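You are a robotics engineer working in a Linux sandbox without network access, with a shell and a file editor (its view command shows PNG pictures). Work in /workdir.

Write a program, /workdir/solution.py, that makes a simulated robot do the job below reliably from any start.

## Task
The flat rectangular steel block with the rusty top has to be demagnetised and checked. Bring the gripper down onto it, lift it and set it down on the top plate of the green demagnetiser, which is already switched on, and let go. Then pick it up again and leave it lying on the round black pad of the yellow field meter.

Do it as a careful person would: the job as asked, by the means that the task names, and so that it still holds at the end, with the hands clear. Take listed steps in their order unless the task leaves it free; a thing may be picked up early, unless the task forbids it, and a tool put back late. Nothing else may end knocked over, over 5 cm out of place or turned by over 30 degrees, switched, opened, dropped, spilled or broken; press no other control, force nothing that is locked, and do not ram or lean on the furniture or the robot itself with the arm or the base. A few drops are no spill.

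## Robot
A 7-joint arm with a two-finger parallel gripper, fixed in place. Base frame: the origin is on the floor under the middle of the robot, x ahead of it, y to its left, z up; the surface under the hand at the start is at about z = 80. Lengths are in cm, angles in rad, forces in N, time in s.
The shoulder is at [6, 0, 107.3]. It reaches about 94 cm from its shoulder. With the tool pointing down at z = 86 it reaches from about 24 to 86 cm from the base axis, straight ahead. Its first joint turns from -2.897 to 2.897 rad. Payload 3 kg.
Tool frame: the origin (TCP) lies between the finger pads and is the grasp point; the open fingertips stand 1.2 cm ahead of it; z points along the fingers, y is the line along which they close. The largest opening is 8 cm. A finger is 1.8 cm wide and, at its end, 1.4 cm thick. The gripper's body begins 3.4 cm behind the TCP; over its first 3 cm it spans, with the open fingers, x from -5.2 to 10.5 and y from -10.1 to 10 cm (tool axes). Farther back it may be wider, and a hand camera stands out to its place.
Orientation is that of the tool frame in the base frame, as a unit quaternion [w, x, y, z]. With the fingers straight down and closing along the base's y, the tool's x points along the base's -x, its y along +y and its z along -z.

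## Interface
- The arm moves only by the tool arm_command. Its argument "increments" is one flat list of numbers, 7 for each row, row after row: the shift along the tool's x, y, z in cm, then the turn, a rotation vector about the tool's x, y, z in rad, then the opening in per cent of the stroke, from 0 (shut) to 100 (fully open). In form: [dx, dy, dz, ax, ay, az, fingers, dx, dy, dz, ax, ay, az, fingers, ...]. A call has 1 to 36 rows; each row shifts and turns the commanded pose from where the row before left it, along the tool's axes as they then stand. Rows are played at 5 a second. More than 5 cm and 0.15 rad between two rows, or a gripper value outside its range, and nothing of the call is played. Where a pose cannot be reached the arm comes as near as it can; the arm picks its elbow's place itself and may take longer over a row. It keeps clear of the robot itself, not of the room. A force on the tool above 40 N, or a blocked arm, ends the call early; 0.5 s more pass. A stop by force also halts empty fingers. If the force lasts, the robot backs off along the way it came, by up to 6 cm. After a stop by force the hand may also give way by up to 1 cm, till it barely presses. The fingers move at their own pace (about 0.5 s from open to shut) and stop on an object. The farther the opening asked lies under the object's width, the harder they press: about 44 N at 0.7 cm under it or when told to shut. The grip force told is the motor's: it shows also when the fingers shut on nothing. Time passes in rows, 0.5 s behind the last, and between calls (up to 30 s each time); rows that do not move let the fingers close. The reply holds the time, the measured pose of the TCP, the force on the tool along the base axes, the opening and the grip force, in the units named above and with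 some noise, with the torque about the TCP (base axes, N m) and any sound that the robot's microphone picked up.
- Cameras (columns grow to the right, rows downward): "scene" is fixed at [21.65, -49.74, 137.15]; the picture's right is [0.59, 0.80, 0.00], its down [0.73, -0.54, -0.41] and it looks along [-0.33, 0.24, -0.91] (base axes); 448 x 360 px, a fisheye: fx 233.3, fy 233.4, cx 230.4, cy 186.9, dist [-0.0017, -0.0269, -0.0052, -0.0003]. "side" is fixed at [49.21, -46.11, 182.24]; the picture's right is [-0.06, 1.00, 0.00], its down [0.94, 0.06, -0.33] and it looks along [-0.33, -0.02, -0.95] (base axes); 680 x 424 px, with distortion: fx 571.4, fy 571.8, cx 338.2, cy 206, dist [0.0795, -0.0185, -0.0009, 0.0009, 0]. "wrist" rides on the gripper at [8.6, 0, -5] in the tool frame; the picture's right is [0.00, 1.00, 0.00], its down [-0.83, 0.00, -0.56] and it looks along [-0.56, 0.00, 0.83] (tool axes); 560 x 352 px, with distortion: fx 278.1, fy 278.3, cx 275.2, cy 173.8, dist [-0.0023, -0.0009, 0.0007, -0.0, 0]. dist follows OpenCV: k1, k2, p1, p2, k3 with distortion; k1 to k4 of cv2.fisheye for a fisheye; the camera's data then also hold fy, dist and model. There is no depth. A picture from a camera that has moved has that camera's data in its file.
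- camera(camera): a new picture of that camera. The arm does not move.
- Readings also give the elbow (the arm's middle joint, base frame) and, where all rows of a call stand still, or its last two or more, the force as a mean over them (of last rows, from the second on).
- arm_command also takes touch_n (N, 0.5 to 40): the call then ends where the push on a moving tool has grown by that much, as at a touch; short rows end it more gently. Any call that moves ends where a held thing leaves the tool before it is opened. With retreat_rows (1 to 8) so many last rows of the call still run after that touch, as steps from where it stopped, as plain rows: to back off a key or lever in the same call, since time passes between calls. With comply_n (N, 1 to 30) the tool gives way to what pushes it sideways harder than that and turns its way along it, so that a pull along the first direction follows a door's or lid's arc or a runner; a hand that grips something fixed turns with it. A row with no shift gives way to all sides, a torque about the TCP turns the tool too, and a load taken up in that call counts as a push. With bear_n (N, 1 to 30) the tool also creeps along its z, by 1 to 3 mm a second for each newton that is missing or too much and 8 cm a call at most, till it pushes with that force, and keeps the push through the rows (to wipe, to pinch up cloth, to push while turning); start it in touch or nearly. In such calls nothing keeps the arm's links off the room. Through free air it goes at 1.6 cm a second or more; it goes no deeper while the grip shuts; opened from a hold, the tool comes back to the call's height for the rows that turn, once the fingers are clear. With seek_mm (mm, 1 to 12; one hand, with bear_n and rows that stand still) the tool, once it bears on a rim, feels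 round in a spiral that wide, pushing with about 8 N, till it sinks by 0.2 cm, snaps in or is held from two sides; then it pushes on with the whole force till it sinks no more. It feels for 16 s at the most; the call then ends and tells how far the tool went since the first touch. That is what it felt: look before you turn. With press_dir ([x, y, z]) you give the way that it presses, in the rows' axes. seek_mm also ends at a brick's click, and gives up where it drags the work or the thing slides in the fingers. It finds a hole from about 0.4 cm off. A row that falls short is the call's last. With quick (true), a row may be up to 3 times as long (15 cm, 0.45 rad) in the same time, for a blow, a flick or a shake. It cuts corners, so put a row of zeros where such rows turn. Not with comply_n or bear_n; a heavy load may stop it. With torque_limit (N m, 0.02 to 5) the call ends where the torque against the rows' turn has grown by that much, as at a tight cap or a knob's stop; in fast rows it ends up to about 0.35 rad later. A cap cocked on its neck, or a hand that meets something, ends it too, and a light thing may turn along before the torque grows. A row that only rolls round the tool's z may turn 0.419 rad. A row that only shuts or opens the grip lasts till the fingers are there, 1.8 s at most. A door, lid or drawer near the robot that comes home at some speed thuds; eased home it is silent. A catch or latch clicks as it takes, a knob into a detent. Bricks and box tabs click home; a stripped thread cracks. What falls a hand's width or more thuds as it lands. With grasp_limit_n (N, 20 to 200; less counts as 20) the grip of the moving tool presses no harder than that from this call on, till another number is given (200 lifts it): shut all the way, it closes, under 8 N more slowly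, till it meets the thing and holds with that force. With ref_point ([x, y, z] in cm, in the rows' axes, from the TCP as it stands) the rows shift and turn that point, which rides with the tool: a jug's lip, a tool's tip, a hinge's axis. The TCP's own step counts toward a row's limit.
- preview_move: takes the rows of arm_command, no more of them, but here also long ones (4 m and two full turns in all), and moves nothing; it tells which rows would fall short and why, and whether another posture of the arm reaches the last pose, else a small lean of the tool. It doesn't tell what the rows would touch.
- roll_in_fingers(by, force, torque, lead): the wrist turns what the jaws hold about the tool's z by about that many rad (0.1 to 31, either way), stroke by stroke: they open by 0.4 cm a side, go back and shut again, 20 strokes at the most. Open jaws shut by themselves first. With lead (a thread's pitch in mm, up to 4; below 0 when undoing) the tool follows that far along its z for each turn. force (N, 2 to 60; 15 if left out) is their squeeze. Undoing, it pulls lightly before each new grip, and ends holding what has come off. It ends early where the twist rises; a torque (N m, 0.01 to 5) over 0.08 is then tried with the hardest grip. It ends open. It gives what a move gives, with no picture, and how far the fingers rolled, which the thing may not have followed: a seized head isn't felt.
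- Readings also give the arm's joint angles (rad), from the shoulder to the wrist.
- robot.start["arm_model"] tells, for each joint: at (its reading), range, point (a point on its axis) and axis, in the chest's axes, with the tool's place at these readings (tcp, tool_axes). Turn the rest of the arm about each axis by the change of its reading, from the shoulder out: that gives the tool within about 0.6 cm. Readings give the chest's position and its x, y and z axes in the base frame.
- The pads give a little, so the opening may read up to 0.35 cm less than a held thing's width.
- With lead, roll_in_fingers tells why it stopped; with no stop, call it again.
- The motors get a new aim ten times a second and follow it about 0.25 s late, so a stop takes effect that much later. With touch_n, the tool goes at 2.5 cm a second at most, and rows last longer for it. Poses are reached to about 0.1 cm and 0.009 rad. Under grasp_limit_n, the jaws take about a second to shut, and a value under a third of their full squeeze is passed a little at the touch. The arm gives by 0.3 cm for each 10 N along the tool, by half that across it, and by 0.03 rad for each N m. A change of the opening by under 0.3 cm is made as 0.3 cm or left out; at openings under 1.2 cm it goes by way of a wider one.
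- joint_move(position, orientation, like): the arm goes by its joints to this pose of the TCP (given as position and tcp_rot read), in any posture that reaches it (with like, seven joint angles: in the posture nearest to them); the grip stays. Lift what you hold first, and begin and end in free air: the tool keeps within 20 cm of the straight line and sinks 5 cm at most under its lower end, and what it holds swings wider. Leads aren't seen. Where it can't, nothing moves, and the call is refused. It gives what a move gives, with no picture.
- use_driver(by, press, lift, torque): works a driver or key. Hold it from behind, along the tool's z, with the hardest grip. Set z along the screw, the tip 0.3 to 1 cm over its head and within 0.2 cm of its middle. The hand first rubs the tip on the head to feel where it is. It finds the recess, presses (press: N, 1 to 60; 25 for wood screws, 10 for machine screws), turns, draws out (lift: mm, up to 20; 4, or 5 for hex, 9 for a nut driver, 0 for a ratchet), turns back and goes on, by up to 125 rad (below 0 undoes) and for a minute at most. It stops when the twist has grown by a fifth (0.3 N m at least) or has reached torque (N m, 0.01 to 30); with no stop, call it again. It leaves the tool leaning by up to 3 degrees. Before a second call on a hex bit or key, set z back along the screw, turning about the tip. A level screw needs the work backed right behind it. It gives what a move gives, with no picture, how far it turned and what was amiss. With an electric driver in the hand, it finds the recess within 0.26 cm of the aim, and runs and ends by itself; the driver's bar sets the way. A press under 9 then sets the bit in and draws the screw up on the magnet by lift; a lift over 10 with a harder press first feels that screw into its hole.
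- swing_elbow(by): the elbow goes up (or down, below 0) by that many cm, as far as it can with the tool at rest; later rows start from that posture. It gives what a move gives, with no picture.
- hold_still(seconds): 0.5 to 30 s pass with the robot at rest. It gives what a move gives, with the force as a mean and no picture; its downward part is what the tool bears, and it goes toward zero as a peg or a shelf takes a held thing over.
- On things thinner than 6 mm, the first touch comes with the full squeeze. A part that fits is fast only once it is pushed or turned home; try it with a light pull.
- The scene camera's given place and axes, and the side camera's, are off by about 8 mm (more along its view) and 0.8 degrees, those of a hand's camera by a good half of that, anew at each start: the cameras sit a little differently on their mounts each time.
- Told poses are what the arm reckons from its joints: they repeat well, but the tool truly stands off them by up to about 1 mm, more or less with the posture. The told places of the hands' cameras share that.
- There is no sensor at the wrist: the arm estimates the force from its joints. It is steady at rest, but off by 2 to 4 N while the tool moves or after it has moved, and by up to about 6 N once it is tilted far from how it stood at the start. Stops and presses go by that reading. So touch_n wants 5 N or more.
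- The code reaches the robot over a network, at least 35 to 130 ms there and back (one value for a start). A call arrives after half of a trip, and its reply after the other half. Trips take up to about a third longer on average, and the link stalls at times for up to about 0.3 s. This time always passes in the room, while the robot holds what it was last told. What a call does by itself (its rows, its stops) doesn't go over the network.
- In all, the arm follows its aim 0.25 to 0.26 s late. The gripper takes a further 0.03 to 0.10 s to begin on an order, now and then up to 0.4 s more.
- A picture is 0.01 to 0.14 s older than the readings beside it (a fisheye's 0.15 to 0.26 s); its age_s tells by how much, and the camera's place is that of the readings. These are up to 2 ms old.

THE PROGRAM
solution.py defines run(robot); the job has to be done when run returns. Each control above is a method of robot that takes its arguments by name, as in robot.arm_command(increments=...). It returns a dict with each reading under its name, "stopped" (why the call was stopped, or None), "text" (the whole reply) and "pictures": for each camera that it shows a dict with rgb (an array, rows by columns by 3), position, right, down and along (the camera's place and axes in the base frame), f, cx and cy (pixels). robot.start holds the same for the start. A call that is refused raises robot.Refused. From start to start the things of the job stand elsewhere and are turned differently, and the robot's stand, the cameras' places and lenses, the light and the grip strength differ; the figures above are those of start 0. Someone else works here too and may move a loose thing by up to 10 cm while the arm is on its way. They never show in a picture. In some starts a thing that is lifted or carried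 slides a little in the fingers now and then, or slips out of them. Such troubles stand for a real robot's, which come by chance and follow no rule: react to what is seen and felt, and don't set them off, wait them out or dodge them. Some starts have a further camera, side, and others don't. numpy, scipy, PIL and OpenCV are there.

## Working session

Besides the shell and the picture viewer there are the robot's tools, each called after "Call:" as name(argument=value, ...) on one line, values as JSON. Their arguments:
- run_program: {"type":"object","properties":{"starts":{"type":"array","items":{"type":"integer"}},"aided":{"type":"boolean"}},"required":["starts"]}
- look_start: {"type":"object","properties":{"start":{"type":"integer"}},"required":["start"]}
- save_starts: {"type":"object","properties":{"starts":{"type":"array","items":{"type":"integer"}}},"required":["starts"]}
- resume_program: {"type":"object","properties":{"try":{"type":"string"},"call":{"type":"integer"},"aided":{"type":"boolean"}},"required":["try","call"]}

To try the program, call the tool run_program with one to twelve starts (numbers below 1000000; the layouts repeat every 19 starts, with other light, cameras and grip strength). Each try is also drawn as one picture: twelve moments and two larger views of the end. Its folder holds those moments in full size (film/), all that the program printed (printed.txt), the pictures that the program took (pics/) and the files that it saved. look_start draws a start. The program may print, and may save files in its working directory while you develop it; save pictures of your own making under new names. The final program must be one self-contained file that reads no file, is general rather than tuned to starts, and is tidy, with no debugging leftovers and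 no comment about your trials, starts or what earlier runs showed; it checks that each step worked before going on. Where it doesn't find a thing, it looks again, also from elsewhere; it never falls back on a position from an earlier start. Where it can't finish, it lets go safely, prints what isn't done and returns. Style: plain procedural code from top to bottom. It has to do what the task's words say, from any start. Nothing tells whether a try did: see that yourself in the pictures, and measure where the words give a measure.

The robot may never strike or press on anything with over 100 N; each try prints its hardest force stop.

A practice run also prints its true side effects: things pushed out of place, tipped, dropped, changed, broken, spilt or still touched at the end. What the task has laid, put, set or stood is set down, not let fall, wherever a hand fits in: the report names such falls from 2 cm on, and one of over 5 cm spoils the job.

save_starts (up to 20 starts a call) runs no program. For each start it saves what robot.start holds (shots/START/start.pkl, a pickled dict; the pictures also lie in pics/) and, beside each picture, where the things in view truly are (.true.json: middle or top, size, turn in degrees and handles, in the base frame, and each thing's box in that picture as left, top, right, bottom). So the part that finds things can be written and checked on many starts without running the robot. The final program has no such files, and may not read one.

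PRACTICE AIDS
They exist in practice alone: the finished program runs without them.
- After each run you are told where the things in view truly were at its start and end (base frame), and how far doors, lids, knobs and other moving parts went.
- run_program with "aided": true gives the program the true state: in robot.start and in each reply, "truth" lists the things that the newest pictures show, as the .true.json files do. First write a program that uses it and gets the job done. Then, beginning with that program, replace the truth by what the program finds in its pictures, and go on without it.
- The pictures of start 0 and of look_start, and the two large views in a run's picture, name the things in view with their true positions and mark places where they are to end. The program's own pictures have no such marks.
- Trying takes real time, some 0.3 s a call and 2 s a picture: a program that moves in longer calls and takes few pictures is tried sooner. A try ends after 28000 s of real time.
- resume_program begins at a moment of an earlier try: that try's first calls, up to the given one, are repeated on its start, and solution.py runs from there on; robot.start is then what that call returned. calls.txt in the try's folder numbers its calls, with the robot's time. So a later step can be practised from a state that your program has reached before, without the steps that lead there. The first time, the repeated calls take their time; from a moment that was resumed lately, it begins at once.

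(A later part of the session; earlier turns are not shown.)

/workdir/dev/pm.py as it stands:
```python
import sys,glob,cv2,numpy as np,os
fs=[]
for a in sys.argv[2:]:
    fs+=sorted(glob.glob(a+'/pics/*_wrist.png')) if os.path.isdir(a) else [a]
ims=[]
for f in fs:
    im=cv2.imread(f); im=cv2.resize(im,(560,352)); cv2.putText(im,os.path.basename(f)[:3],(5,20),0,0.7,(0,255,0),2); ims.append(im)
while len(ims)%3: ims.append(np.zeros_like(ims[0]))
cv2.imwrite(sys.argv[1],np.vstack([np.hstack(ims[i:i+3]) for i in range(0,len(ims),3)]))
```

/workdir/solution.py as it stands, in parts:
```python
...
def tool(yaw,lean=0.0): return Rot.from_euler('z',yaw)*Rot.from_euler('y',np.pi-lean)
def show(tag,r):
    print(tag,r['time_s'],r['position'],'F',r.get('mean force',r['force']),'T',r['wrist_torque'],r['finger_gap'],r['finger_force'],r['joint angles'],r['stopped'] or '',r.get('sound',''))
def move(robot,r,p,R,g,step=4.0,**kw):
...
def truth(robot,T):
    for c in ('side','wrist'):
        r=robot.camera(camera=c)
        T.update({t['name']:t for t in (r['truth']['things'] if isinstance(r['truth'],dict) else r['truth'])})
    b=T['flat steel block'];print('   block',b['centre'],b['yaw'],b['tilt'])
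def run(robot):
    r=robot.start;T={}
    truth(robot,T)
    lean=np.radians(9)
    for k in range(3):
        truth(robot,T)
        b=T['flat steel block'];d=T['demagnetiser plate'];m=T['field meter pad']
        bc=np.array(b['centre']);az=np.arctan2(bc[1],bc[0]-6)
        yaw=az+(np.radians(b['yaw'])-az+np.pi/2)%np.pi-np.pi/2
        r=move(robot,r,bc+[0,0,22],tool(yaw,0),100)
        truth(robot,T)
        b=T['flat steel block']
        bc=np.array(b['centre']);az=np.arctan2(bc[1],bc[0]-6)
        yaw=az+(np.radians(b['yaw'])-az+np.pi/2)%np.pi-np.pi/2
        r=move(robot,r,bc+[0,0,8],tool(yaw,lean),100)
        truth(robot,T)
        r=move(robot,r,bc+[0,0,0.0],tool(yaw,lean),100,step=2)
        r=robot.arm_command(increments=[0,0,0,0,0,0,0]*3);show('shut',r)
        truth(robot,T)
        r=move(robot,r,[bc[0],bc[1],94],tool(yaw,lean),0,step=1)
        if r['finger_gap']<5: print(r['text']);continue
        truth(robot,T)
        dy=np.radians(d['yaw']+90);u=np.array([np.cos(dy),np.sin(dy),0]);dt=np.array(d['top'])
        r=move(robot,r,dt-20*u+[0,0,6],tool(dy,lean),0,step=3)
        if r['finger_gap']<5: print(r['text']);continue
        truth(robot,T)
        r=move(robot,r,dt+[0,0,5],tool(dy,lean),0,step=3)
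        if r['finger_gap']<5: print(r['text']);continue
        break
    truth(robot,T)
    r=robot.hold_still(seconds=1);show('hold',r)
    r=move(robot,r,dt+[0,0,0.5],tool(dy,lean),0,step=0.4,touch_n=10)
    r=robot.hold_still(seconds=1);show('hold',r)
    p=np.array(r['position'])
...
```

Call:
run_program(starts=[3,4,5,10], aided=true)

```text
start 3: the program ran to its end; ended at 69 s after 60 calls; force stops 1, the hardest at 44 N; side effects: none; picture: runs/003_start3/film.png
truly, at the start (base frame, cm): flat steel block middle [48.8, 50.7, 81.7], turned -18.0 degrees; demagnetiser plate top [87.5, -2.0, 88.5], turned -90.0 degrees; field meter pad top [50.0, 8.0, 84.2], turned -90.0 degrees; field meter on key middle [43.9, 4.2, 84.1], slid to -0.0 (shut 0.0, open 0.2); field meter middle [49.0, 8.0, 82.1], turned -90.0 degrees; steel bush middle [61.5, 9.5, 83.0], turned -84.0 degrees; wire brush middle [74.0, 8.0, 82.0], turned -88.0 degrees; steel bush middle [65.0, 17.5, 82.5], turned -92.0 degrees; demagnetiser switch middle [78.9, -9.4, 84.4], turned to 22.0 degrees (shut -22.0, open 22.0); gauge zero button middle [53.1, -40.2, 109.3], slid to -0.0 (shut 0.0, open 0.4); steel bush middle [61.5, 25.5, 82.0], turned -100.0 degrees; gauge probe middle [56.5, -42.0, 105.5], slid to 0.0 (shut 0.0, open 10.5); gauge on button middle [53.1, -43.8, 109.3], slid to -0.0 (shut 0.0, open 0.4); height gauge middle [59.0, -42.0, 104.7], turned -90.0 degrees
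truly, at the end (base frame, cm): flat steel block middle [50.1, 7.9, 85.9], turned 0.0 degrees; demagnetiser plate top [87.5, -2.0, 88.5], turned -90.0 degrees; field meter pad top [50.0, 8.0, 84.2], turned -90.0 degrees; field meter on key middle [43.9, 4.2, 84.1], slid to -0.0 (shut 0.0, open 0.2); field meter middle [49.1, 8.0, 82.1], turned -90.0 degrees; steel bush middle [61.5, 9.5, 83.0], turned -84.0 degrees; steel bush middle [65.0, 17.5, 82.5], turned -92.0 degrees; steel bush middle [61.5, 25.5, 82.0], turned -100.0 degrees; wire brush middle [74.0, 8.0, 82.0], turned -88.0 degrees; grease tin middle [74.0, 27.5, 81.7], turned -90.0 degrees; demagnetiser switch middle [78.9, -9.4, 84.4], turned to 22.0 degrees (shut -22.0, open 22.0); tare key middle [70.3, 38.8, 85.0], slid to -0.0 (shut 0.0, open 0.2)
truly, parts that move: field meter on key slides from 0 (shut) to 2 (open) mm: -0 at the start, -0 to -0 on the way, -0 at the end; demagnetiser switch turns from -22 (shut) to 22 (open) degrees: 22 at the start, 22 to 22 on the way, 22 at the end; gauge zero button slides from 0 (shut) to 4 (open) mm: -0 at the start, -0 to -0 on the way, -0 at the end; gauge probe slides from 0 (shut) to 105 (open) mm: 0 at the start, 0 to 0 on the way, 0 at the end; gauge on button slides from 0 (shut) to 4 (open) mm: -0 at the start, -0 to -0 on the way, -0 at the end; tare key slides from 0 (shut) to 2 (open) mm: -0 at the start, -0 to -0 on the way, -0 at the end; spray bottle trigger turns from 0 (shut) to 20 (open) degrees: -0 at the start, -0 to -0 on the way, -0 at the end
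[-0.066, 0.972, 0.075, 0.955, -0.058, 1.061, -0.014]  
move to [87.5 -2.  89. ] 40.9 [87.53, -2.01, 90.23] F [-3.4, -0.7, -10.0] T [0.35, -0.45, -0.11] 6.01 39.9 [-0.061, 1.007, 0.065, 0.977, -0.063, 1.0, -0.002] stopped in row 17: the force on the tool changed by as much as was asked; the commanded pose now lies on the row's line, as far along as the tool got 
hold 42.5 [87.48, -2.01, 90.23] F [-0.28, -0.22, -11.86] T [0.33, -0.25, -0.04] 6.01 40.5 [-0.063, 1.004, 0.066, 0.984, -0.061, 0.997, -0.003]  
open 44.8 [87.5, -2.02, 90.13] F [0.07, -0.44, -0.85] T [0.03, -0.03, 0.01] 8.0 0.0 [-0.063, 1.009, 0.066, 0.977, -0.061, 1.0, -0.003]  
move to [84.48 -2.01 96.23] 46.6 [84.46, -2.01, 96.16] F [0.8, 0.1, 0.7] T [0.18, 0.0, -0.05] 8.0 0.1 [-0.072, 0.789, 0.068, 1.215, -0.056, 0.983, 0.007]  
   block [87.5, -2.1, 90.2] 0.0 0
move to [87.48 -2.01 90.23] 48.3 [87.44, -1.89, 90.3] F [-0.5, 0.1, 1.8] T [0.02, -0.03, -0.21] 8.0 0.1 [-0.059, 1.002, 0.063, 0.988, -0.059, 0.995, -0.003]  
shut 49.7 [87.46, -2.03, 90.32] F [-0.34, 0.47, 1.7] T [-0.43, -0.54, 0.03] 6.01 40.6 [-0.063, 1.004, 0.066, 0.983, -0.056, 0.998, -0.007]  
move to [87.48 -2.01 93.23] 52.0 [87.54, -1.97, 93.17] F [0.5, 0.3, -16.2] T [-0.03, -0.04, -0.19] 6.01 39.5 [-0.061, 0.976, 0.066, 0.96, -0.054, 1.052, -0.007]  
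move to [67.5 -2.  94.5] 55.8 [67.44, -1.97, 94.53] F [0.1, -0.5, -15.1] T [0.08, 0.05, 0.01] 6.01 39.8 [-0.105, 0.284, 0.073, 2.084, -0.035, 0.616, -0.01]  
   block [67.5, -2.1, 94.5] 0.0 0
move to [50.   8.  96.2] 59.4 [50.07, 8.05, 96.12] F [-1.2, 0.5, -14.9] T [-0.05, -0.26, -0.17] 6.01 39.8 [0.017, -0.187, 0.175, 2.644, -0.005, 0.527, 0.194]  
   block [50.2, 8.0, 96.1] 0.0 0
move to [50.   8.  89.2] 61.0 [49.97, 8.01, 89.26] F [0.7, 0.4, -14.2] T [0.1, 0.05, -0.2] 6.01 40.0 [-0.002, -0.003, 0.18, 2.677, -0.08, 0.314, 0.258]  
   block [50.1, 7.9, 89.2] 0.0 0
move to [50.   8.  84.7] 64.5 [50.04, 8.02, 86.08] F [1.5, -0.3, -16.1] T [0.17, 0.12, -0.1] 6.01 40.1 [0.002, 0.098, 0.157, 2.67, -0.169, 0.223, 0.326] stopped in row 14: the force on the tool changed by as much as was asked; the commanded pose now lies on the row's line, as far along as the tool got 
open 65.9 [50.02, 8.0, 86.1] F [-0.36, -0.1, -1.28] T [-0.05, -0.19, -0.15] 8.0 0.0 [-0.002, 0.098, 0.159, 2.674, -0.166, 0.218, 0.314]  
move to [ 50.    8.  102.2] 68.4 [50.0, 8.02, 102.14] F [0.3, 0.0, 0.5] T [0.1, -0.01, -0.11] 8.0 0.0 [0.021, -0.312, 0.169, 2.587, 0.03, 0.707, 0.169]  
   block [50.1, 7.9, 85.9] 0.0 0

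start 4: the program ran to its end; ended at 67 s after 60 calls; force stops 0; side effects: none; picture: runs/003_start4/film.png
truly, at the start (base frame, cm): flat steel block middle [49.5, 7.9, 81.7], turned 171.0 degrees; demagnetiser plate top [87.5, -7.0, 88.5], turned -90.0 degrees; field meter pad top [50.0, -18.1, 84.2], turned -90.0 degrees; steel bush middle [61.5, -16.6, 83.0], turned -84.0 degrees; field meter on key middle [43.9, -21.9, 84.1], slid to -0.0 (shut 0.0, open 0.2); field meter middle [49.0, -18.1, 82.1], turned -90.0 degrees; gauge probe middle [56.5, -47.0, 105.5], slid to 0.0 (shut 0.0, open 10.5); steel bush middle [65.0, -8.6, 82.5], turned -92.0 degrees; steel bush middle [61.5, -0.6, 82.0], turned -100.0 degrees; height gauge middle [59.0, -47.0, 104.7], turned -90.0 degrees; gauge lever middle [51.0, -52.4, 115.7], turned to 0.0 degrees (shut 0.0, open 70.0); wire brush middle [74.0, -18.1, 82.0], turned -88.0 degrees; demagnetiser switch middle [78.9, -14.4, 84.4], turned to 22.0 degrees (shut -22.0, open 22.0); bath cleaner bottle middle [84.0, -17.0, 140.9], turned -90.0 degrees; grease tin middle [74.0, 1.4, 81.7], turned -90.0 degrees; tare key middle [70.3, 12.7, 85.0], slid to -0.0 (shut 0.0, open 0.2)
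truly, at the end (base frame, cm): flat steel block middle [50.0, -18.1, 85.9], turned -180.0 degrees; demagnetiser plate top [87.5, -7.0, 88.5], turned -90.0 degrees; field meter pad top [50.0, -18.1, 84.2], turned -90.0 degrees; field meter on key middle [43.9, -21.9, 84.1], slid to -0.0 (shut 0.0, open 0.2); field meter middle [49.1, -18.1, 82.1], turned -90.0 degrees; steel bush middle [61.5, -16.6, 83.0], turned -84.0 degrees; steel bush middle [65.0, -8.6, 82.5], turned -92.0 degrees; steel bush middle [61.5, -0.6, 82.0], turned -100.0 degrees; gauge probe middle [56.5, -47.0, 105.5], slid to 0.0 (shut 0.0, open 10.5); height gauge middle [59.0, -47.0, 104.7], turned -90.0 degrees; wire brush middle [74.0, -18.1, 82.0], turned -88.0 degrees; demagnetiser switch middle [78.9, -14.4, 84.4], turned to 22.0 degrees (shut -22.0, open 22.0); gauge lever middle [51.0, -52.4, 115.7], turned to 0.0 degrees (shut 0.0, open 70.0); grease tin middle [74.0, 1.4, 81.7], turned -90.0 degrees; tare key middle [70.3, 12.7, 85.0], slid to -0.0 (shut 0.0, open 0.2)
truly, parts that move: field meter on key slides from 0 (shut) to 2 (open) mm: -0 at the start, -0 to -0 on the way, -0 at the end; gauge probe slides from 0 (shut) to 105 (open) mm: 0 at the start, 0 to 0 on the way, 0 at the end; gauge lever turns from 0 (shut) to 70 (open) degrees: 0 at the start, 0 to 0 on the way, 0 at the end; demagnetiser switch turns from -22 (shut) to 22 (open) degrees: 22 at the start, 22 to 22 on the way, 22 at the end; tare key slides from 0 (shut) to 2 (open) mm: -0 at the start, -0 to -0 on the way, -0 at the end; top drawer slides from 0 (shut) to 400 (open) mm: 0 at the start, 0 to 0 on the way, 0 at the end
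3, 0.176, 1.075, -0.154]  
move to [87.5 -7.  89. ] 38.2 [87.49, -7.0, 90.36] F [0.5, -0.2, -14.3] T [-0.04, 0.13, 0.01] 6.0 24.7 [0.002, 1.03, -0.168, 0.942, 0.182, 1.025, -0.15] stopped in row 16: the force on the tool changed by as much as was asked; the commanded pose now lies on the row's line, as far along as the tool got 
hold 39.8 [87.52, -7.0, 90.36] F [0.75, 0.15, -13.7] T [-0.19, 0.32, -0.05] 6.0 24.4 [0.002, 1.031, -0.168, 0.941, 0.182, 1.025, -0.152]  
open 41.3 [87.53, -6.99, 90.37] F [1.01, 0.46, -2.43] T [-0.13, 0.17, -0.03] 8.0 0.0 [0.0, 1.035, -0.166, 0.935, 0.182, 1.028, -0.15]  
move to [84.52 -7.   96.36] 43.2 [84.54, -7.03, 96.32] F [0.8, 0.2, -0.9] T [0.03, 0.05, 0.03] 8.0 0.1 [0.024, 0.812, -0.178, 1.178, 0.169, 1.009, -0.164]  
   block [87.5, -6.9, 90.2] 180.0 0
move to [87.52 -7.   90.36] 45.2 [87.5, -7.03, 90.33] F [0.9, 1.2, 0.4] T [-0.15, 0.15, -0.04] 8.0 0.1 [-0.005, 1.031, -0.157, 0.939, 0.175, 1.026, -0.157]  
shut 46.7 [87.5, -6.99, 90.36] F [0.56, 0.53, -0.63] T [-0.08, 0.06, 0.16] 6.0 23.7 [-0.003, 1.031, -0.157, 0.939, 0.175, 1.025, -0.157]  
move to [87.52 -7.   93.36] 49.3 [87.53, -6.98, 93.4] F [1.2, -0.2, -17.2] T [-0.03, 0.19, 0.01] 6.0 23.6 [-0.005, 0.997, -0.159, 0.922, 0.168, 1.077, -0.154]  
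move to [67.5 -7.  94.5] 53.1 [67.53, -7.03, 94.52] F [0.8, 1.0, -15.7] T [-0.17, 0.23, -0.02] 6.0 23.2 [0.072, 0.302, -0.192, 2.063, 0.127, 0.63, -0.209]  
   block [67.5, -7.0, 94.3] -180.0 1
move to [ 50.  -18.1  96.2] 57.2 [49.92, -17.98, 96.16] F [1.6, 0.6, -16.5] T [-0.06, 0.2, -0.02] 6.0 24.5 [-0.077, -0.113, -0.325, 2.553, 0.047, 0.55, -0.436]  
   block [49.9, -17.9, 96.0] 180.0 1
move to [ 50.  -18.1  89.2] 59.0 [49.98, -18.09, 89.2] F [1.3, 1.2, -16.0] T [-0.18, 0.25, 0.03] 6.0 23.9 [-0.059, 0.07, -0.318, 2.578, 0.216, 0.353, -0.572]  
   block [49.9, -18.1, 89.0] -180.0 1
move to [ 50.  -18.1  84.7] 62.9 [50.06, -18.14, 86.16] F [1.5, 0.8, -16.7] T [-0.05, 0.32, -0.12] 6.0 23.9 [-0.084, 0.162, -0.274, 2.566, 0.339, 0.29, -0.667] stopped in row 14: the force on the tool changed by as much as was asked; the commanded pose now lies on the row's line, as far along as the tool got 
open 64.3 [50.06, -18.13, 86.17] F [1.5, 0.46, -2.82] T [-0.03, 0.32, -0.12] 8.0 0.1 [-0.084, 0.162, -0.272, 2.564, 0.337, 0.29, -0.667]  
move to [ 50.  -18.1 102.2] 66.8 [49.91, -18.16, 102.18] F [1.5, 0.3, -1.2] T [-0.01, 0.25, -0.03] 8.0 0.0 [-0.093, -0.229, -0.312, 2.492, -0.017, 0.724, -0.387]  
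   block [50.0, -18.1, 85.9] -180.0 0

start 5: the program ran to its end; ended at 54 s after 47 calls; force stops 0; side effects: none; picture: runs/003_start5/film.png
truly, at the start (base frame, cm): flat steel block middle [28.6, 32.6, 81.7], turned -109.0 degrees; demagnetiser plate top [77.5, -2.0, 88.5], turned -90.0 degrees; field meter pad top [40.0, -12.8, 84.2], turned -90.0 degrees; steel bush middle [51.5, -11.3, 83.0], turned -84.0 degrees; steel bush middle [55.0, -3.3, 82.5], turned -92.0 degrees; steel bush middle [51.5, 4.7, 82.0], turned -100.0 degrees; gauge zero button middle [43.1, -40.2, 109.3], slid to -0.0 (shut 0.0, open 0.4); demagnetiser switch middle [68.9, -9.4, 84.4], turned to 22.0 degrees (shut -22.0, open 22.0); field meter middle [39.0, -12.8, 82.1], turned -90.0 degrees; wire brush middle [64.0, -12.8, 82.0], turned -88.0 degrees; grease tin middle [64.0, 6.7, 81.7], turned -90.0 degrees; parts bin middle [79.5, 14.0, 138.5], turned -89.0 degrees; gauge probe middle [46.5, -42.0, 105.5], slid to 0.0 (shut 0.0, open 10.5); tare key middle [60.3, 18.0, 85.0], slid to -0.0 (shut 0.0, open 0.2); gauge on button middle [43.1, -43.8, 109.3], slid to -0.0 (shut 0.0, open 0.4); spray bottle trigger middle [79.4, -35.4, 108.5], turned to -0.0 degrees (shut 0.0, open 20.0)
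truly, at the end (base frame, cm): flat steel block middle [40.0, -12.8, 85.9], turned -180.0 degrees; demagnetiser plate top [77.5, -2.0, 88.5], turned -90.0 degrees; field meter pad top [40.0, -12.8, 84.2], turned -90.0 degrees; field meter middle [39.0, -12.8, 82.1], turned -90.0 degrees; steel bush middle [51.5, -11.3, 83.0], turned -84.0 degrees; steel bush middle [55.0, -3.3, 82.5], turned -92.0 degrees; gauge zero button middle [43.1, -40.2, 109.3], slid to -0.0 (shut 0.0, open 0.4); steel bush middle [51.5, 4.7, 82.0], turned -100.0 degrees; gauge probe middle [46.5, -42.0, 105.5], slid to 0.0 (shut 0.0, open 10.5); wire brush middle [64.0, -12.8, 82.0], turned -88.0 degrees; height gauge middle [49.0, -42.0, 104.7], turned -90.0 degrees; gauge on button middle [43.1, -43.8, 109.3], slid to -0.0 (shut 0.0, open 0.4); demagnetiser switch middle [68.9, -9.4, 84.4], turned to 22.0 degrees (shut -22.0, open 22.0); grease tin middle [64.0, 6.7, 81.7], turned -90.0 degrees; gauge lever middle [41.0, -47.4, 115.7], turned to 0.0 degrees (shut 0.0, open 70.0); tare key middle [60.3, 18.0, 85.0], slid to -0.0 (shut 0.0, open 0.2)
truly, parts that move: gauge zero button slides from 0 (shut) to 4 (open) mm: -0 at the start, -0 to -0 on the way, -0 at the end; demagnetiser switch turns from -22 (shut) to 22 (open) degrees: 22 at the start, 22 to 22 on the way, 22 at the end; gauge probe slides from 0 (shut) to 105 (open) mm: 0 at the start, 0 to 0 on the way, 0 at the end; tare key slides from 0 (shut) to 2 (open) mm: -0 at the start, -0 to -0 on the way, -0 at the end; gauge on button slides from 0 (shut) to 4 (open) mm: -0 at the start, -0 to -0 on the way, -0 at the end; spray bottle trigger turns from 0 (shut) to 20 (open) degrees: -0 at the start, -0 to -0 on the way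, -0 at the end; field meter on key slides from 0 (shut) to 2 (open) mm: -0 at the start, -0 to -0 on the way, -0 at the end; gauge lever turns from 0 (shut) to 70 (open) degrees: 0 at the start, 0 to 0 on the way, 0 at the end
003]  
move to [77.5 -2.  89. ] 28.2 [77.53, -2.05, 90.19] F [-0.5, 0.5, -13.5] T [0.0, -0.04, 0.08] 6.0 24.1 [-0.115, 0.627, 0.098, 1.658, -0.079, 0.705, 0.016] stopped in row 16: the force on the tool changed by as much as was asked; the commanded pose now lies on the row's line, as far along as the tool got 
hold 29.7 [77.55, -2.04, 90.19] F [-0.01, 0.56, -12.89] T [-0.02, 0.09, 0.06] 6.0 23.3 [-0.115, 0.627, 0.099, 1.66, -0.077, 0.702, 0.016]  
open 31.8 [77.56, -2.04, 90.07] F [-0.52, 0.45, -0.64] T [0.08, -0.07, 0.1] 8.01 0.1 [-0.115, 0.63, 0.098, 1.656, -0.077, 0.702, 0.014]  
move to [74.55 -2.04 96.19] 33.6 [74.57, -2.01, 96.28] F [-0.6, -0.2, -0.6] T [0.0, -0.1, 0.01] 8.01 0.1 [-0.129, 0.452, 0.11, 1.775, -0.058, 0.759, 0.005]  
   block [77.5, -2.0, 90.2] -180.0 0
move to [77.55 -2.04 90.19] 35.4 [77.5, -2.05, 90.13] F [-1.4, 0.2, 1.0] T [0.12, -0.2, 0.01] 8.01 0.0 [-0.112, 0.628, 0.096, 1.658, -0.073, 0.703, 0.014]  
shut 37.2 [77.52, -2.06, 90.14] F [-1.84, 0.77, 0.99] T [0.17, -0.51, 0.14] 6.0 23.7 [-0.11, 0.627, 0.094, 1.658, -0.075, 0.702, 0.017]  
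move to [77.55 -2.04 93.19] 38.7 [77.59, -2.03, 93.17] F [-1.1, 0.4, -16.2] T [-0.08, -0.06, -0.07] 6.0 24.2 [-0.112, 0.583, 0.098, 1.646, -0.068, 0.759, 0.012]  
move to [57.5 -2.  94.5] 42.5 [57.46, -2.05, 94.5] F [-0.2, 0.8, -17.4] T [-0.06, -0.06, -0.05] 6.0 24.2 [-0.154, 0.033, 0.113, 2.438, 0.003, 0.518, -0.051]  
   block [57.5, -2.0, 94.6] -180.0 0
move to [ 40.  -12.8  96.2] 45.3 [39.95, -12.76, 96.2] F [0.3, 1.6, -16.1] T [-0.02, -0.01, -0.01] 6.0 24.2 [-0.286, -0.466, -0.098, 2.901, 0.019, 0.553, -0.389]  
   block [39.9, -12.7, 96.3] 180.0 0
move to [ 40.  -12.8  89.2] 46.8 [39.96, -12.82, 89.19] F [-0.6, 1.0, -15.9] T [-0.02, -0.1, 0.05] 6.0 24.0 [-0.227, -0.222, -0.147, 2.937, 0.08, 0.274, -0.454]  
   block [40.0, -12.8, 89.3] -180.0 0
move to [ 40.  -12.8  84.7] 50.5 [40.03, -12.78, 85.97] F [-0.2, 0.0, -15.5] T [0.03, -0.09, -0.02] 6.0 23.8 [-0.133, -0.087, -0.204, 2.925, 0.229, 0.159, -0.564] stopped in row 15: the force on the tool changed by as much as was asked; the commanded pose now lies on the row's line, as far along as the tool got 
open 51.8 [40.05, -12.77, 85.88] F [0.09, -0.03, -1.67] T [0.08, 0.05, 0.02] 8.01 0.1 [-0.129, -0.084, -0.206, 2.923, 0.234, 0.157, -0.567]  
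move to [ 40.  -12.8 102.2] 54.2 [39.94, -12.81, 102.2] F [-1.2, 0.5, 0.3] T [-0.06, -0.08, -0.01] 8.01 0.2 [-0.283, -0.602, -0.105, 2.82, -0.002, 0.773, -0.368]  
   block [40.0, -12.8, 85.9] -180.0 0

start 10: the program ran to its end; ended at 61 s after 47 calls; force stops 0; side effects: none; picture: runs/003_start10/film.png
truly, at the start (base frame, cm): flat steel block middle [46.6, 51.6, 81.7], turned -9.0 degrees; demagnetiser plate top [82.5, -2.0, 88.5], turned -90.0 degrees; field meter pad top [45.0, 12.1, 84.2], turned -90.0 degrees; height gauge middle [54.0, -42.0, 104.7], turned -90.0 degrees; field meter on key middle [38.9, 8.3, 84.1], slid to -0.0 (shut 0.0, open 0.2); field meter middle [44.0, 12.1, 82.1], turned -90.0 degrees; demagnetiser switch middle [73.9, -9.4, 84.4], turned to 22.0 degrees (shut -22.0, open 22.0); steel bush middle [56.5, 13.6, 83.0], turned -84.0 degrees; wire brush middle [69.0, 12.1, 82.0], turned -88.0 degrees; bath cleaner bottle middle [79.0, -12.0, 140.9], turned -90.0 degrees
truly, at the end (base frame, cm): flat steel block middle [44.9, 12.0, 85.9], turned 0.0 degrees; demagnetiser plate top [82.5, -2.0, 88.5], turned -90.0 degrees; field meter pad top [45.0, 12.1, 84.2], turned -90.0 degrees; field meter on key middle [38.9, 8.3, 84.1], slid to -0.0 (shut 0.0, open 0.2); field meter middle [44.0, 12.1, 82.1], turned -90.0 degrees; steel bush middle [56.5, 13.6, 83.0], turned -84.0 degrees; steel bush middle [60.0, 21.6, 82.5], turned -92.0 degrees; steel bush middle [56.5, 29.6, 82.0], turned -100.0 degrees; wire brush middle [69.0, 12.1, 82.0], turned -88.0 degrees; grease tin middle [69.0, 31.6, 81.7], turned -90.0 degrees; demagnetiser switch middle [73.9, -9.4, 84.4], turned to 22.0 degrees (shut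 -22.0, open 22.0); tare key middle [65.3, 42.9, 85.0], slid to -0.0 (shut 0.0, open 0.2)
truly, parts that move: field meter on key slides from 0 (shut) to 2 (open) mm: -0 at the start, -0 to -0 on the way, -0 at the end; demagnetiser switch turns from -22 (shut) to 22 (open) degrees: 22 at the start, 22 to 22 on the way, 22 at the end; tare key slides from 0 (shut) to 2 (open) mm: -0 at the start, -0 to -0 on the way, -0 at the end; gauge probe slides from 0 (shut) to 105 (open) mm: 0 at the start, 0 to 0 on the way, 0 at the end
 5.99 27.8 [-0.262, 0.759, 0.318, 1.372, -0.272, 0.892, 0.106]  
move to [82.5 -2.  89. ] 33.0 [82.51, -1.96, 90.21] F [-1.3, 1.5, -8.6] T [-0.22, 0.47, 0.15] 5.99 28.0 [-0.25, 0.808, 0.3, 1.374, -0.279, 0.843, 0.119] stopped in row 17: the force on the tool changed by as much as was asked; the commanded pose now lies on the row's line, as far along as the tool got 
hold 34.6 [82.55, -1.97, 90.21] F [-1.38, 1.81, -12.52] T [-0.23, 0.06, 0.23] 5.99 28.0 [-0.25, 0.808, 0.298, 1.372, -0.279, 0.843, 0.12]  
open 36.8 [82.54, -2.0, 90.07] F [-0.88, 1.42, 0.58] T [-0.14, -0.04, 0.34] 7.99 0.0 [-0.248, 0.813, 0.298, 1.37, -0.279, 0.843, 0.12]  
move to [79.55 -1.97 96.21] 38.6 [79.51, -1.96, 96.2] F [-0.8, 3.0, 1.9] T [-0.18, 0.19, 0.11] 7.99 0.0 [-0.29, 0.628, 0.326, 1.524, -0.241, 0.871, 0.101]  
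   block [82.6, -2.0, 90.2] 0.0 0
move to [82.55 -1.97 90.21] 40.8 [82.61, -1.9, 90.25] F [-1.7, 0.0, 0.9] T [0.05, 0.05, 0.51] 7.99 0.1 [-0.239, 0.81, 0.29, 1.367, -0.269, 0.845, 0.106]  
shut 42.2 [82.58, -1.99, 90.25] F [-1.96, -0.47, 1.13] T [0.39, 0.32, 0.72] 5.99 28.7 [-0.241, 0.808, 0.288, 1.37, -0.269, 0.841, 0.11]  
move to [82.55 -1.97 93.21] 44.0 [82.62, -1.97, 93.16] F [-0.7, 3.2, -15.9] T [-0.33, 0.12, 0.2] 5.99 27.8 [-0.246, 0.77, 0.297, 1.358, -0.25, 0.894, 0.098]  
move to [62.5 -2.  94.5] 47.8 [62.44, -1.97, 94.54] F [0.0, 0.4, -13.8] T [0.14, 0.05, 0.26] 5.99 28.0 [-0.4, 0.169, 0.363, 2.267, -0.089, 0.562, 0.024]  
   block [62.5, -2.0, 94.5] 0.0 1
move to [45.  12.1 96.2] 51.1 [45.01, 12.1, 96.21] F [-1.1, 1.5, -17.0] T [0.05, -0.09, 0.09] 5.99 28.5 [-0.188, -0.349, 0.546, 2.758, 0.237, 0.55, 0.15]  
   block [45.0, 12.1, 96.2] 0.0 1
move to [45.  12.1 89.2] 52.8 [45.02, 12.08, 89.24] F [-2.7, 0.6, -15.0] T [-0.02, -0.18, 0.43] 5.99 28.0 [-0.298, -0.12, 0.637, 2.796, 0.056, 0.293, 0.288]  
   block [45.0, 12.1, 89.2] 0.0 1
move to [45.  12.1 84.7] 56.8 [44.93, 11.97, 86.18] F [-1.0, 2.7, -15.9] T [-0.33, -0.27, 0.14] 5.99 27.7 [-0.377, 0.009, 0.648, 2.796, -0.213, 0.19, 0.478] stopped in row 15: the force on the tool changed by as much as was asked; the commanded pose now lies on the row's line, as far along as the tool got 
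open 58.2 [45.05, 12.07, 86.0] F [0.22, 1.59, -1.39] T [-0.01, 0.1, 0.39] 7.99 0.1 [-0.379, 0.023, 0.642, 2.789, -0.255, 0.188, 0.51]  
move to [ 45.   12.1 102.2] 60.6 [44.92, 12.17, 102.22] F [-2.8, 0.4, 1.1] T [-0.08, -0.14, -0.01] 7.99 0.0 [-0.161, -0.489, 0.492, 2.69, 0.262, 0.754, 0.119]  
   block [44.9, 12.0, 85.9] 0.0 0
```

```bash
cd /workdir; for s in 3 4; do echo == $s; grep -v "^chest\|^elbow\|^joint\|^tcp_rot\|^wrist_t" runs/003_start$s/printed.txt | cut -c1-330 | head -34; done; for s in 5 10; do echo == $s; head -14 runs/003_start$s/printed.txt | cut -c1-200;done; ls runs/003_start3/pics | grep wrist.png
```

```text
== 3
   block [48.8, 50.7, 81.7] -18.0 0
   block [48.8, 50.7, 81.7] -18.0 0
move to [ 48.8  50.7 103.7] 5.0 [48.86, 50.66, 103.67] F [-0.2, -1.2, 1.3] T [0.27, -0.17, -0.16] 8.0 0.0 [0.483, 0.415, 0.454, 1.635, -0.194, 1.136, 1.299]  
   block [48.8, 50.7, 81.7] -18.0 0
move to [48.8 50.7 89.7] 6.9 [48.77, 50.74, 89.68] F [0.5, 0.3, 2.2] T [-0.03, -0.07, -0.08] 8.0 0.0 [0.6, 0.559, 0.33, 1.791, -0.443, 0.812, 1.501]  
   block [44.8, 45.8, 81.7] -19.0 0
move to [48.8 50.7 81.7] 8.7 [48.88, 50.92, 84.74] F [-0.8, -0.7, 4.1] T [-0.13, 0.01, -0.23] 8.0 0.0 [0.642, 0.656, 0.284, 1.756, -0.483, 0.775, 1.538] stopped in row 6: the force on the tool passed its limit at 44 N (the readings are from after the stop); the commanded pose is now the measured one 
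shut 10.3 [48.88, 50.82, 84.7] F [-0.54, -0.36, 1.8] T [-0.05, 0.08, -0.24] 0.0 30.9 [0.641, 0.651, 0.283, 1.768, -0.487, 0.757, 1.543]  
   block [44.6, 45.6, 81.7] -16.0 0
move to [48.8 50.7 94. ] 13.8 [48.83, 50.72, 94.0] F [-0.4, 0.2, 1.2] T [-0.15, -0.15, -0.21] 0.0 30.8 [0.6, 0.489, 0.335, 1.777, -0.393, 0.885, 1.454]  
time_s: 13.8
position: [48.83, 50.72, 94.0]
force: [-0.4, 0.2, 1.2]
finger_gap: 0.0
finger_force: 30.8
stops so far: 1, the hardest at 44 N
   block [44.6, 45.6, 81.7] -16.0 0
move to [ 44.6  45.6 103.7] 15.5 [44.47, 45.52, 103.64] F [-1.1, -0.8, 0.5] T [0.27, -0.16, 0.03] 8.0 0.0 [0.461, 0.187, 0.431, 1.943, -0.091, 1.023, 1.211]  
   block [44.6, 45.6, 81.7] -16.0 0
move to [44.6 45.6 89.7] 17.4 [44.69, 45.64, 89.73] F [0.5, 0.0, 1.6] T [0.1, -0.05, -0.07] 8.0 0.2 [0.576, 0.382, 0.323, 2.068, -0.424, 0.691, 1.485]  
   block [44.6, 45.6, 81.7] -16.0 0
move to [44.6 45.6 81.7] 19.5 [44.55, 45.65, 81.72] F [-0.1, 0.7, 1.2] T [-0.06, -0.24, -0.08] 8.0 0.1 [0.628, 0.545, 0.248, 2.056, -0.527, 0.545, 1.567]  
shut 20.9 [44.54, 45.62, 81.73] F [0.39, -0.34, 1.67] T [0.42, -0.12, 0.02] 6.01 40.3 [0.628, 0.543, 0.25, 2.056, -0.527, 0.548, 1.566]  
   block [44.6, 45.6, 81.7] -16.0 0
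move to [44.6 45.6 94. ] 25.4 [44.6, 45.58, 93.94] F [0.1, 0.1, -16.0] T [0.16, -0.09, -0.01] 6.01 39.8 [0.534, 0.304, 0.374, 2.065, -0.367, 0.764, 1.426]  
   block [44.6, 45.5, 93.9] -16.0 0
move to [67.5 -2.  94.5] 31.5 [67.45, -2.0, 94.6] F [0.3, 0.6, -15.5] T [0.07, 0.04, -0.09] 6.01 40.2 [-0.12, 0.283, 0.089, 2.086, -0.042, 0.613, 0.003]  
   block [67.4, -2.1, 94.6] -1.0 1
move to [87.5 -2.  93.5] 35.2 [87.58, -1.88, 93.61] F [0.9, -0.1, -15.8] T [-0.04, -0.01, 0.05] 6.01 39.6 [-0.065, 0.974, 0.075, 0.951, -0.058, 1.063, -0.014]  
   block [87.5, -2.0, 93.6] 0.0 0
hold 36.9 [87.54, -1.9, 93.56] F [0.66, 0.41, -15.01] T [-0.11, 0.0, 0.02] 6.01 40.7 [-0.066, 0.972, 0.075, 0.955, -0.058, 1.061, -0.014]  
move to [87.5 -2.  89. ] 40.9 [87.53, -2.01, 90.23] F [-3.4, -0.7, -10.0] T [0.35, -0.45, -0.11] 6.01 39.9 [-0.061, 1.007, 0.065, 0.977, -0.063, 1.0, -0.002] stopped in row 17: the force on the tool changed by as much as was asked; the commanded pose now lies on the row's line, as far along as the tool got 
hold 42.5 [87.48, -2.01, 90.23] F [-0.28, -0.22, -11.86] T [0.33, -0.25, -0.04] 6.01 40.5 [-0.063, 1.004, 0.066, 0.984, -0.061, 0.997, -0.003]  
open 44.8 [87.5, -2.02, 90.13] F [0.07, -0.44, -0.85] T [0.03, -0.03, 0.01] 8.0 0.0 [-0.063, 1.009, 0.066, 0.977, -0.061, 1.0, -0.003]  
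== 4
   block [49.5, 7.9, 81.7] 171.0 0
   block [49.5, 7.9, 81.7] 171.0 0
move to [ 49.5   7.9 103.7] 3.3 [49.5, 7.9, 103.68] F [0.2, 0.0, 0.5] T [0.05, -0.04, 0.01] 8.0 0.1 [0.344, -0.279, -0.159, 2.466, -0.056, 0.951, 0.382]  
   block [49.5, 7.9, 81.7] 171.0 0
move to [49.5  7.9 89.7] 5.5 [49.44, 7.94, 89.76] F [0.3, 0.5, -1.5] T [-0.13, 0.05, 0.12] 8.0 0.1 [0.312, -0.03, -0.138, 2.686, -0.159, 0.34, 0.48]  
   block [49.5, 7.9, 81.7] 171.0 0
move to [49.5  7.9 81.7] 7.9 [49.59, 7.86, 81.67] F [1.0, 1.3, -0.1] T [-0.22, 0.2, -0.01] 8.0 0.1 [0.307, 0.234, -0.14, 2.663, -0.166, 0.099, 0.497]  
shut 9.4 [49.57, 7.83, 81.68] F [0.88, 1.09, 0.39] T [0.2, 0.3, -0.13] 6.0 23.6 [0.309, 0.234, -0.141, 2.663, -0.169, 0.099, 0.496]  
   block [49.5, 7.9, 81.8] 171.0 0
move to [49.5  7.9 94. ] 12.5 [49.51, 7.88, 89.44] F [0.8, 1.1, -0.7] T [-0.07, 0.1, -0.01] 0.0 7.6 [0.314, -0.019, -0.143, 2.69, -0.175, 0.319, 0.492] stopped in row 12: the held thing left the tool; the commanded pose is now the measured one 
time_s: 12.5
position: [49.51, 7.88, 89.44]
force: [0.8, 1.1, -0.7]
finger_gap: 0.0
finger_force: 7.6
stopped in row 12: the held thing left the tool; the commanded pose is now the measured one
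   block [49.4, 8.0, 81.7] 169.0 0
move to [ 49.4   8.  103.7] 14.7 [49.39, 8.02, 103.62] F [0.8, -0.5, -0.2] T [-0.07, 0.04, -0.04] 8.0 0.0 [0.323, -0.281, -0.138, 2.468, -0.044, 0.951, 0.412]  
   block [49.4, 8.0, 81.7] 169.0 0
move to [49.4  8.  89.7] 16.9 [49.36, 8.02, 89.79] F [1.9, -1.0, 0.2] T [0.13, 0.17, 0.03] 8.0 0.0 [0.286, -0.031, -0.108, 2.684, -0.178, 0.351, 0.525]  
   block [49.4, 8.0, 81.7] 169.0 0
move to [49.4  8.  81.7] 19.2 [49.52, 7.96, 81.68] F [0.7, 0.3, 0.9] T [-0.01, 0.21, 0.02] 8.0 0.1 [0.298, 0.234, -0.143, 2.662, -0.271, 0.101, 0.625]  
shut 20.7 [49.51, 7.96, 81.69] F [1.67, 0.04, 0.78] T [-0.29, 0.28, 0.09] 6.0 23.7 [0.281, 0.234, -0.126, 2.663, -0.257, 0.096, 0.609]  
   block [49.4, 8.0, 81.8] 169.0 0
move to [49.4  8.  94. ] 25.5 [49.35, 7.95, 94.02] F [1.1, -0.3, -16.1] T [-0.07, 0.23, 0.0] 6.0 24.1 [0.264, -0.15, -0.08, 2.672, -0.141, 0.48, 0.499]  
   block [49.2, 8.0, 94.0] 169.0 0
move to [67.5 -7.  94.5] 29.0 [67.5, -6.98, 94.55] F [1.3, 1.5, -16.4] T [-0.22, 0.11, 0.03] 6.0 23.8 [0.07, 0.3, -0.19, 2.066, 0.119, 0.627, -0.199]  
   block [67.4, -6.9, 94.6] -180.0 0
move to [87.5 -7.  93.5] 32.4 [87.5, -7.0, 93.45] F [-0.2, 1.2, -16.1] T [-0.12, 0.07, 0.02] 6.0 23.6 [0.003, 0.993, -0.175, 0.93, 0.176, 1.073, -0.154]  
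   block [87.4, -6.9, 93.5] -180.0 0
hold 34.4 [87.55, -7.0, 93.48] F [-0.02, 1.21, -17.03] T [-0.13, 0.08, 0.03] 6.0 23.9 [0.003, 0.997, -0.175, 0.923, 0.176, 1.075, -0.154]  
move to [87.5 -7.  89. ] 38.2 [87.49, -7.0, 90.36] F [0.5, -0.2, -14.3] T [-0.04, 0.13, 0.01] 6.0 24.7 [0.002, 1.03, -0.168, 0.942, 0.182, 1.025, -0.15] stopped in row 16: the force on the tool changed by as much as was asked; the commanded pose now lies on the row's line, as far along as the tool got 
hold 39.8 [87.52, -7.0, 90.36] F [0.75, 0.15, -13.7] T [-0.19, 0.32, -0.05] 6.0 24.4 [0.002, 1.031, -0.168, 0.941, 0.182, 1.025, -0.152]  
open 41.3 [87.53, -6.99, 90.37] F [1.01, 0.46, -2.43] T [-0.13, 0.17, -0.03] 8.0 0.0 [0.0, 1.035, -0.166, 0.935, 0.182, 1.028, -0.15]  
== 5
   block [28.6, 32.6, 81.7] -109.0 0
   block [28.6, 32.6, 81.7] -109.0 0
move to [ 28.6  32.6 103.7] 4.2 [28.6, 32.61, 103.64] F [-0.5, -0.1, -0.3] T [0.04, -0.06, 0.05] 8.01 0.1 [0.55, -0.452, 0.403, 2.59, 0.206, 0.986, -0.433]  
   block [28.6, 32.6, 81.7] -109.0 0
move to [28.6 32.6 89.7] 6.0 [28.65, 32.64, 89.76] F [-1.4, 0.7, 0.9] T [-0.15, -0.24, 0.1] 8.01 0.0 [0.592, -0.154, 0.421, 2.822, 0.332, 0.318, -0.539]  
   block [28.6, 32.6, 81.7] -109.0 0
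move to [28.6 32.6 81.7] 8.3 [28.64, 32.62, 81.69] F [-1.5, 1.0, 2.3] T [-0.16, -0.22, 0.07] 8.01 0.1 [0.644, 0.164, 0.298, 2.81, 0.031, 0.024, -0.337]  
shut 9.6 [28.62, 32.62, 81.68] F [-1.84, 0.74, 2.41] T [-0.29, -0.43, 0.02] 6.0 23.7 [0.668, 0.164, 0.274, 2.808, 0.019, 0.03, -0.326]  
   block [28.6, 32.6, 81.8] -109.0 0
move to [28.6 32.6 94. ] 14.1 [28.49, 32.58, 93.96] F [1.0, 0.0, -16.9] T [-0.03, 0.05, 0.03] 6.0 23.8 [0.557, -0.309, 0.459, 2.806, 0.361, 0.485, -0.539]  
   block [28.5, 32.6, 94.0] -109.0 1
move to [57.5 -2.  94.5] 19.3 [57.57, -2.03, 94.36] F [-0.7, 0.0, -15.9] T [0.09, 0.0, 0.03] 6.0 23.7 [-0.133, 0.038, 0.093, 2.435, 0.003, 0.515, -0.045]  
   block [57.6, -2.0, 94.4] -180.0 0
move to [77.5 -2.  93.5] 22.8 [77.59, -2.03, 93.6] F [-1.7, -0.4, -17.5] T [0.02, -0.11, 0.2] 6.0 23.7 [-0.093, 0.574, 0.073, 1.648, -0.045, 0.764, -0.003]  
== 10
   block [46.6, 51.6, 81.7] -9.0 0
   block [46.6, 51.6, 81.7] -9.0 0
move to [ 46.6  51.6 103.7] 6.2 [46.57, 51.61, 103.73] F [-0.1, 0.0, 0.9] T [-0.13, -0.07, 0.28] 7.99 0.1 [0.309, 0.447, 0.703, 1.665, -0.314, 1.147, 1.255]  
   block [46.6, 51.6, 81.7] -9.0 0
move to [46.6 51.6 89.7] 8.3 [46.5, 51.64, 89.73] F [-3.7, 0.5, 2.2] T [-0.01, -0.29, 0.25] 7.99 0.0 [0.445, 0.578, 0.536, 1.826, -0.585, 0.817, 1.461]  
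   block [46.6, 51.6, 81.7] -9.0 0
move to [46.6 51.6 81.7] 10.6 [46.67, 51.7, 81.7] F [0.5, 0.2, 0.5] T [0.02, 0.15, 0.3] 7.99 0.0 [0.492, 0.728, 0.468, 1.801, -0.709, 0.707, 1.552]  
shut 12.0 [46.65, 51.62, 81.68] F [0.44, 0.06, 1.11] T [0.45, 0.05, 0.38] 5.99 27.4 [0.489, 0.726, 0.468, 1.808, -0.709, 0.698, 1.55]  
   block [46.6, 51.6, 81.7] -9.0 0
move to [46.6 51.6 94. ] 16.7 [46.58, 51.66, 93.97] F [-0.1, 1.9, -15.9] T [-0.17, 0.08, 0.01] 5.99 27.7 [0.426, 0.504, 0.567, 1.822, -0.539, 0.874, 1.428]  
   block [46.6, 51.7, 94.0] -9.0 0
move to [62.5 -2.  94.5] 23.2 [62.3, -2.07, 94.57] F [-0.7, 1.4, -15.1] T [-0.24, 0.07, 0.33] 5.99 27.7 [-0.464, 0.169, 0.426, 2.272, -0.122, 0.56, 0.054]  
   block [62.3, -2.1, 94.6] 0.0 0
move to [82.5 -2.  93.5] 27.1 [82.41, -2.02, 93.54] F [-1.3, 1.1, -15.1] T [0.06, -0.23, 0.18] 5.99 28.4 [-0.262, 0.759, 0.318, 1.372, -0.272, 0.892, 0.106]  
000_wrist.png
002_wrist.png
004_wrist.png
008_wrist.png
011_wrist.png
016_wrist.png
019_wrist.png
023_wrist.png
026_wrist.png
031_wrist.png
034_wrist.png
038_wrist.png
041_wrist.png
050_wrist.png
058_wrist.png
061_wrist.png
065_wrist.png
071_wrist.png
```

```bash
cd /workdir; python3 dev/pm.py dev/a.png runs/003_start3/pics/0{23,26,31,34,41,50,61,65,71}_wrist.png
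```

```text
(no output)
```

View /workdir/dev/a.png

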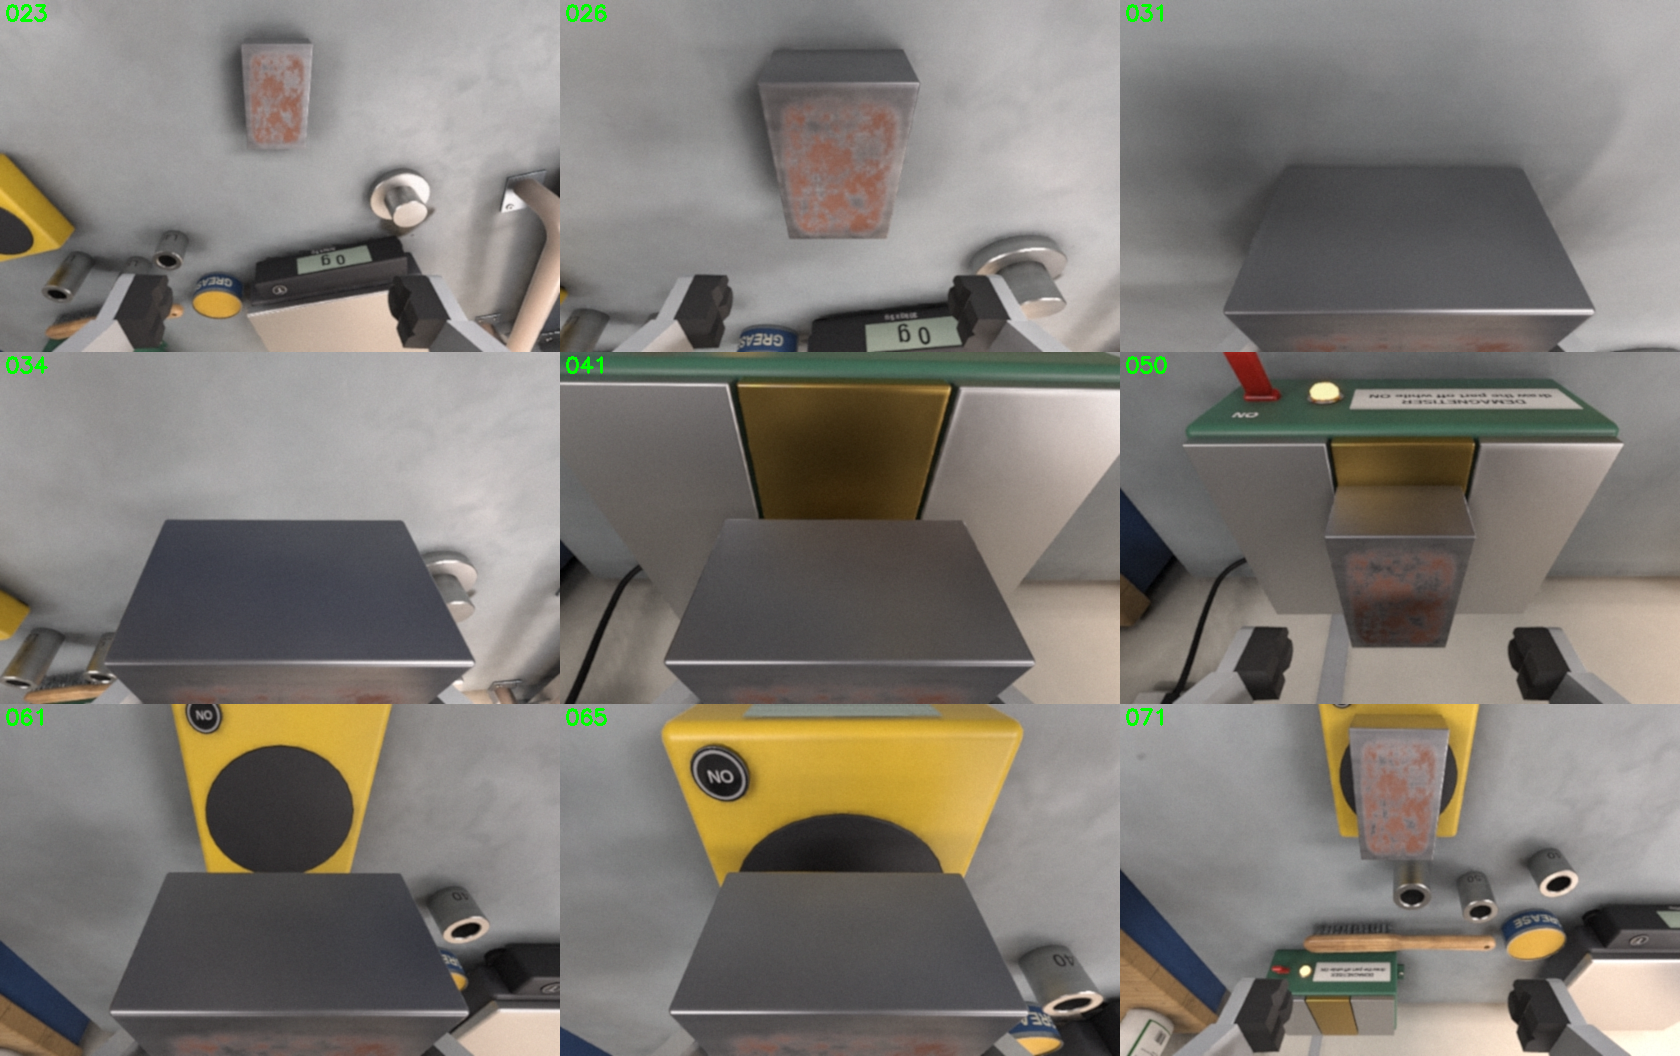

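```bash
cd /workdir; cp solution.py dev/probe1.py; python3 - <<'E'
s=open('dev/probe1.py').read()
s=s[:s.index('def run')]
s=s.replace("for c in ('side','wrist')","for c in ('wrist',)")
s+='''
def run(robot):
    r=robot.start;T={t['name']:t for t in (r['truth']['things'] if isinstance(r['truth'],dict) else r['truth'])}
    for off,dz in ((0.3,0),(0.6,0),(1.0,0),(1.0,0.5),(1.5,0.3)):
        b=T['flat steel block']
        bc=np.array(b['centre']);az=np.arctan2(bc[1],bc[0]-6)
        yaw=az+(np.radians(b['yaw'])-az+np.pi/2)%np.pi-np.pi/2
        r=move(robot,r,bc+[0,0,7],tool(yaw,0),100)
        truth(robot,T)
        b=T['flat steel block']
        bc=np.array(b['centre']);az=np.arctan2(bc[1],bc[0]-6)
        yaw=az+(np.radians(b['yaw'])-az+np.pi/2)%np.pi-np.pi/2
        u=np.array([np.cos(yaw),np.sin(yaw),0])
        r=move(robot,r,bc+[0,0,5]+off*u,tool(yaw,0),100)
        g=bc+[0,0,dz]+off*u
        print('OFFSET',off,dz)
        r=move(robot,r,g,tool(yaw,0),100,step=0.5,touch_n=10)
        r=robot.arm_command(increments=[0,0,0,0,0,0,0]*3);show('shut',r)
        r=move(robot,r,g+[0,0,3],tool(yaw,0),0,step=1)
        truth(robot,T)
        r=move(robot,r,g+[0,0,3]+[0,10,0],tool(yaw,0),0,step=3)
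        r=move(robot,r,g+[0,0,3],tool(yaw,0),0,step=3)
        truth(robot,T)
        r=move(robot,r,g-[0,0,1],tool(yaw,0),0,step=0.4,touch_n=12)
        r=robot.arm_command(increments=[0,0,0,0,0,0,100]*3);show('open',r)
'''
open('solution.py','w').write(s)
E
```

```text
(no output)
```

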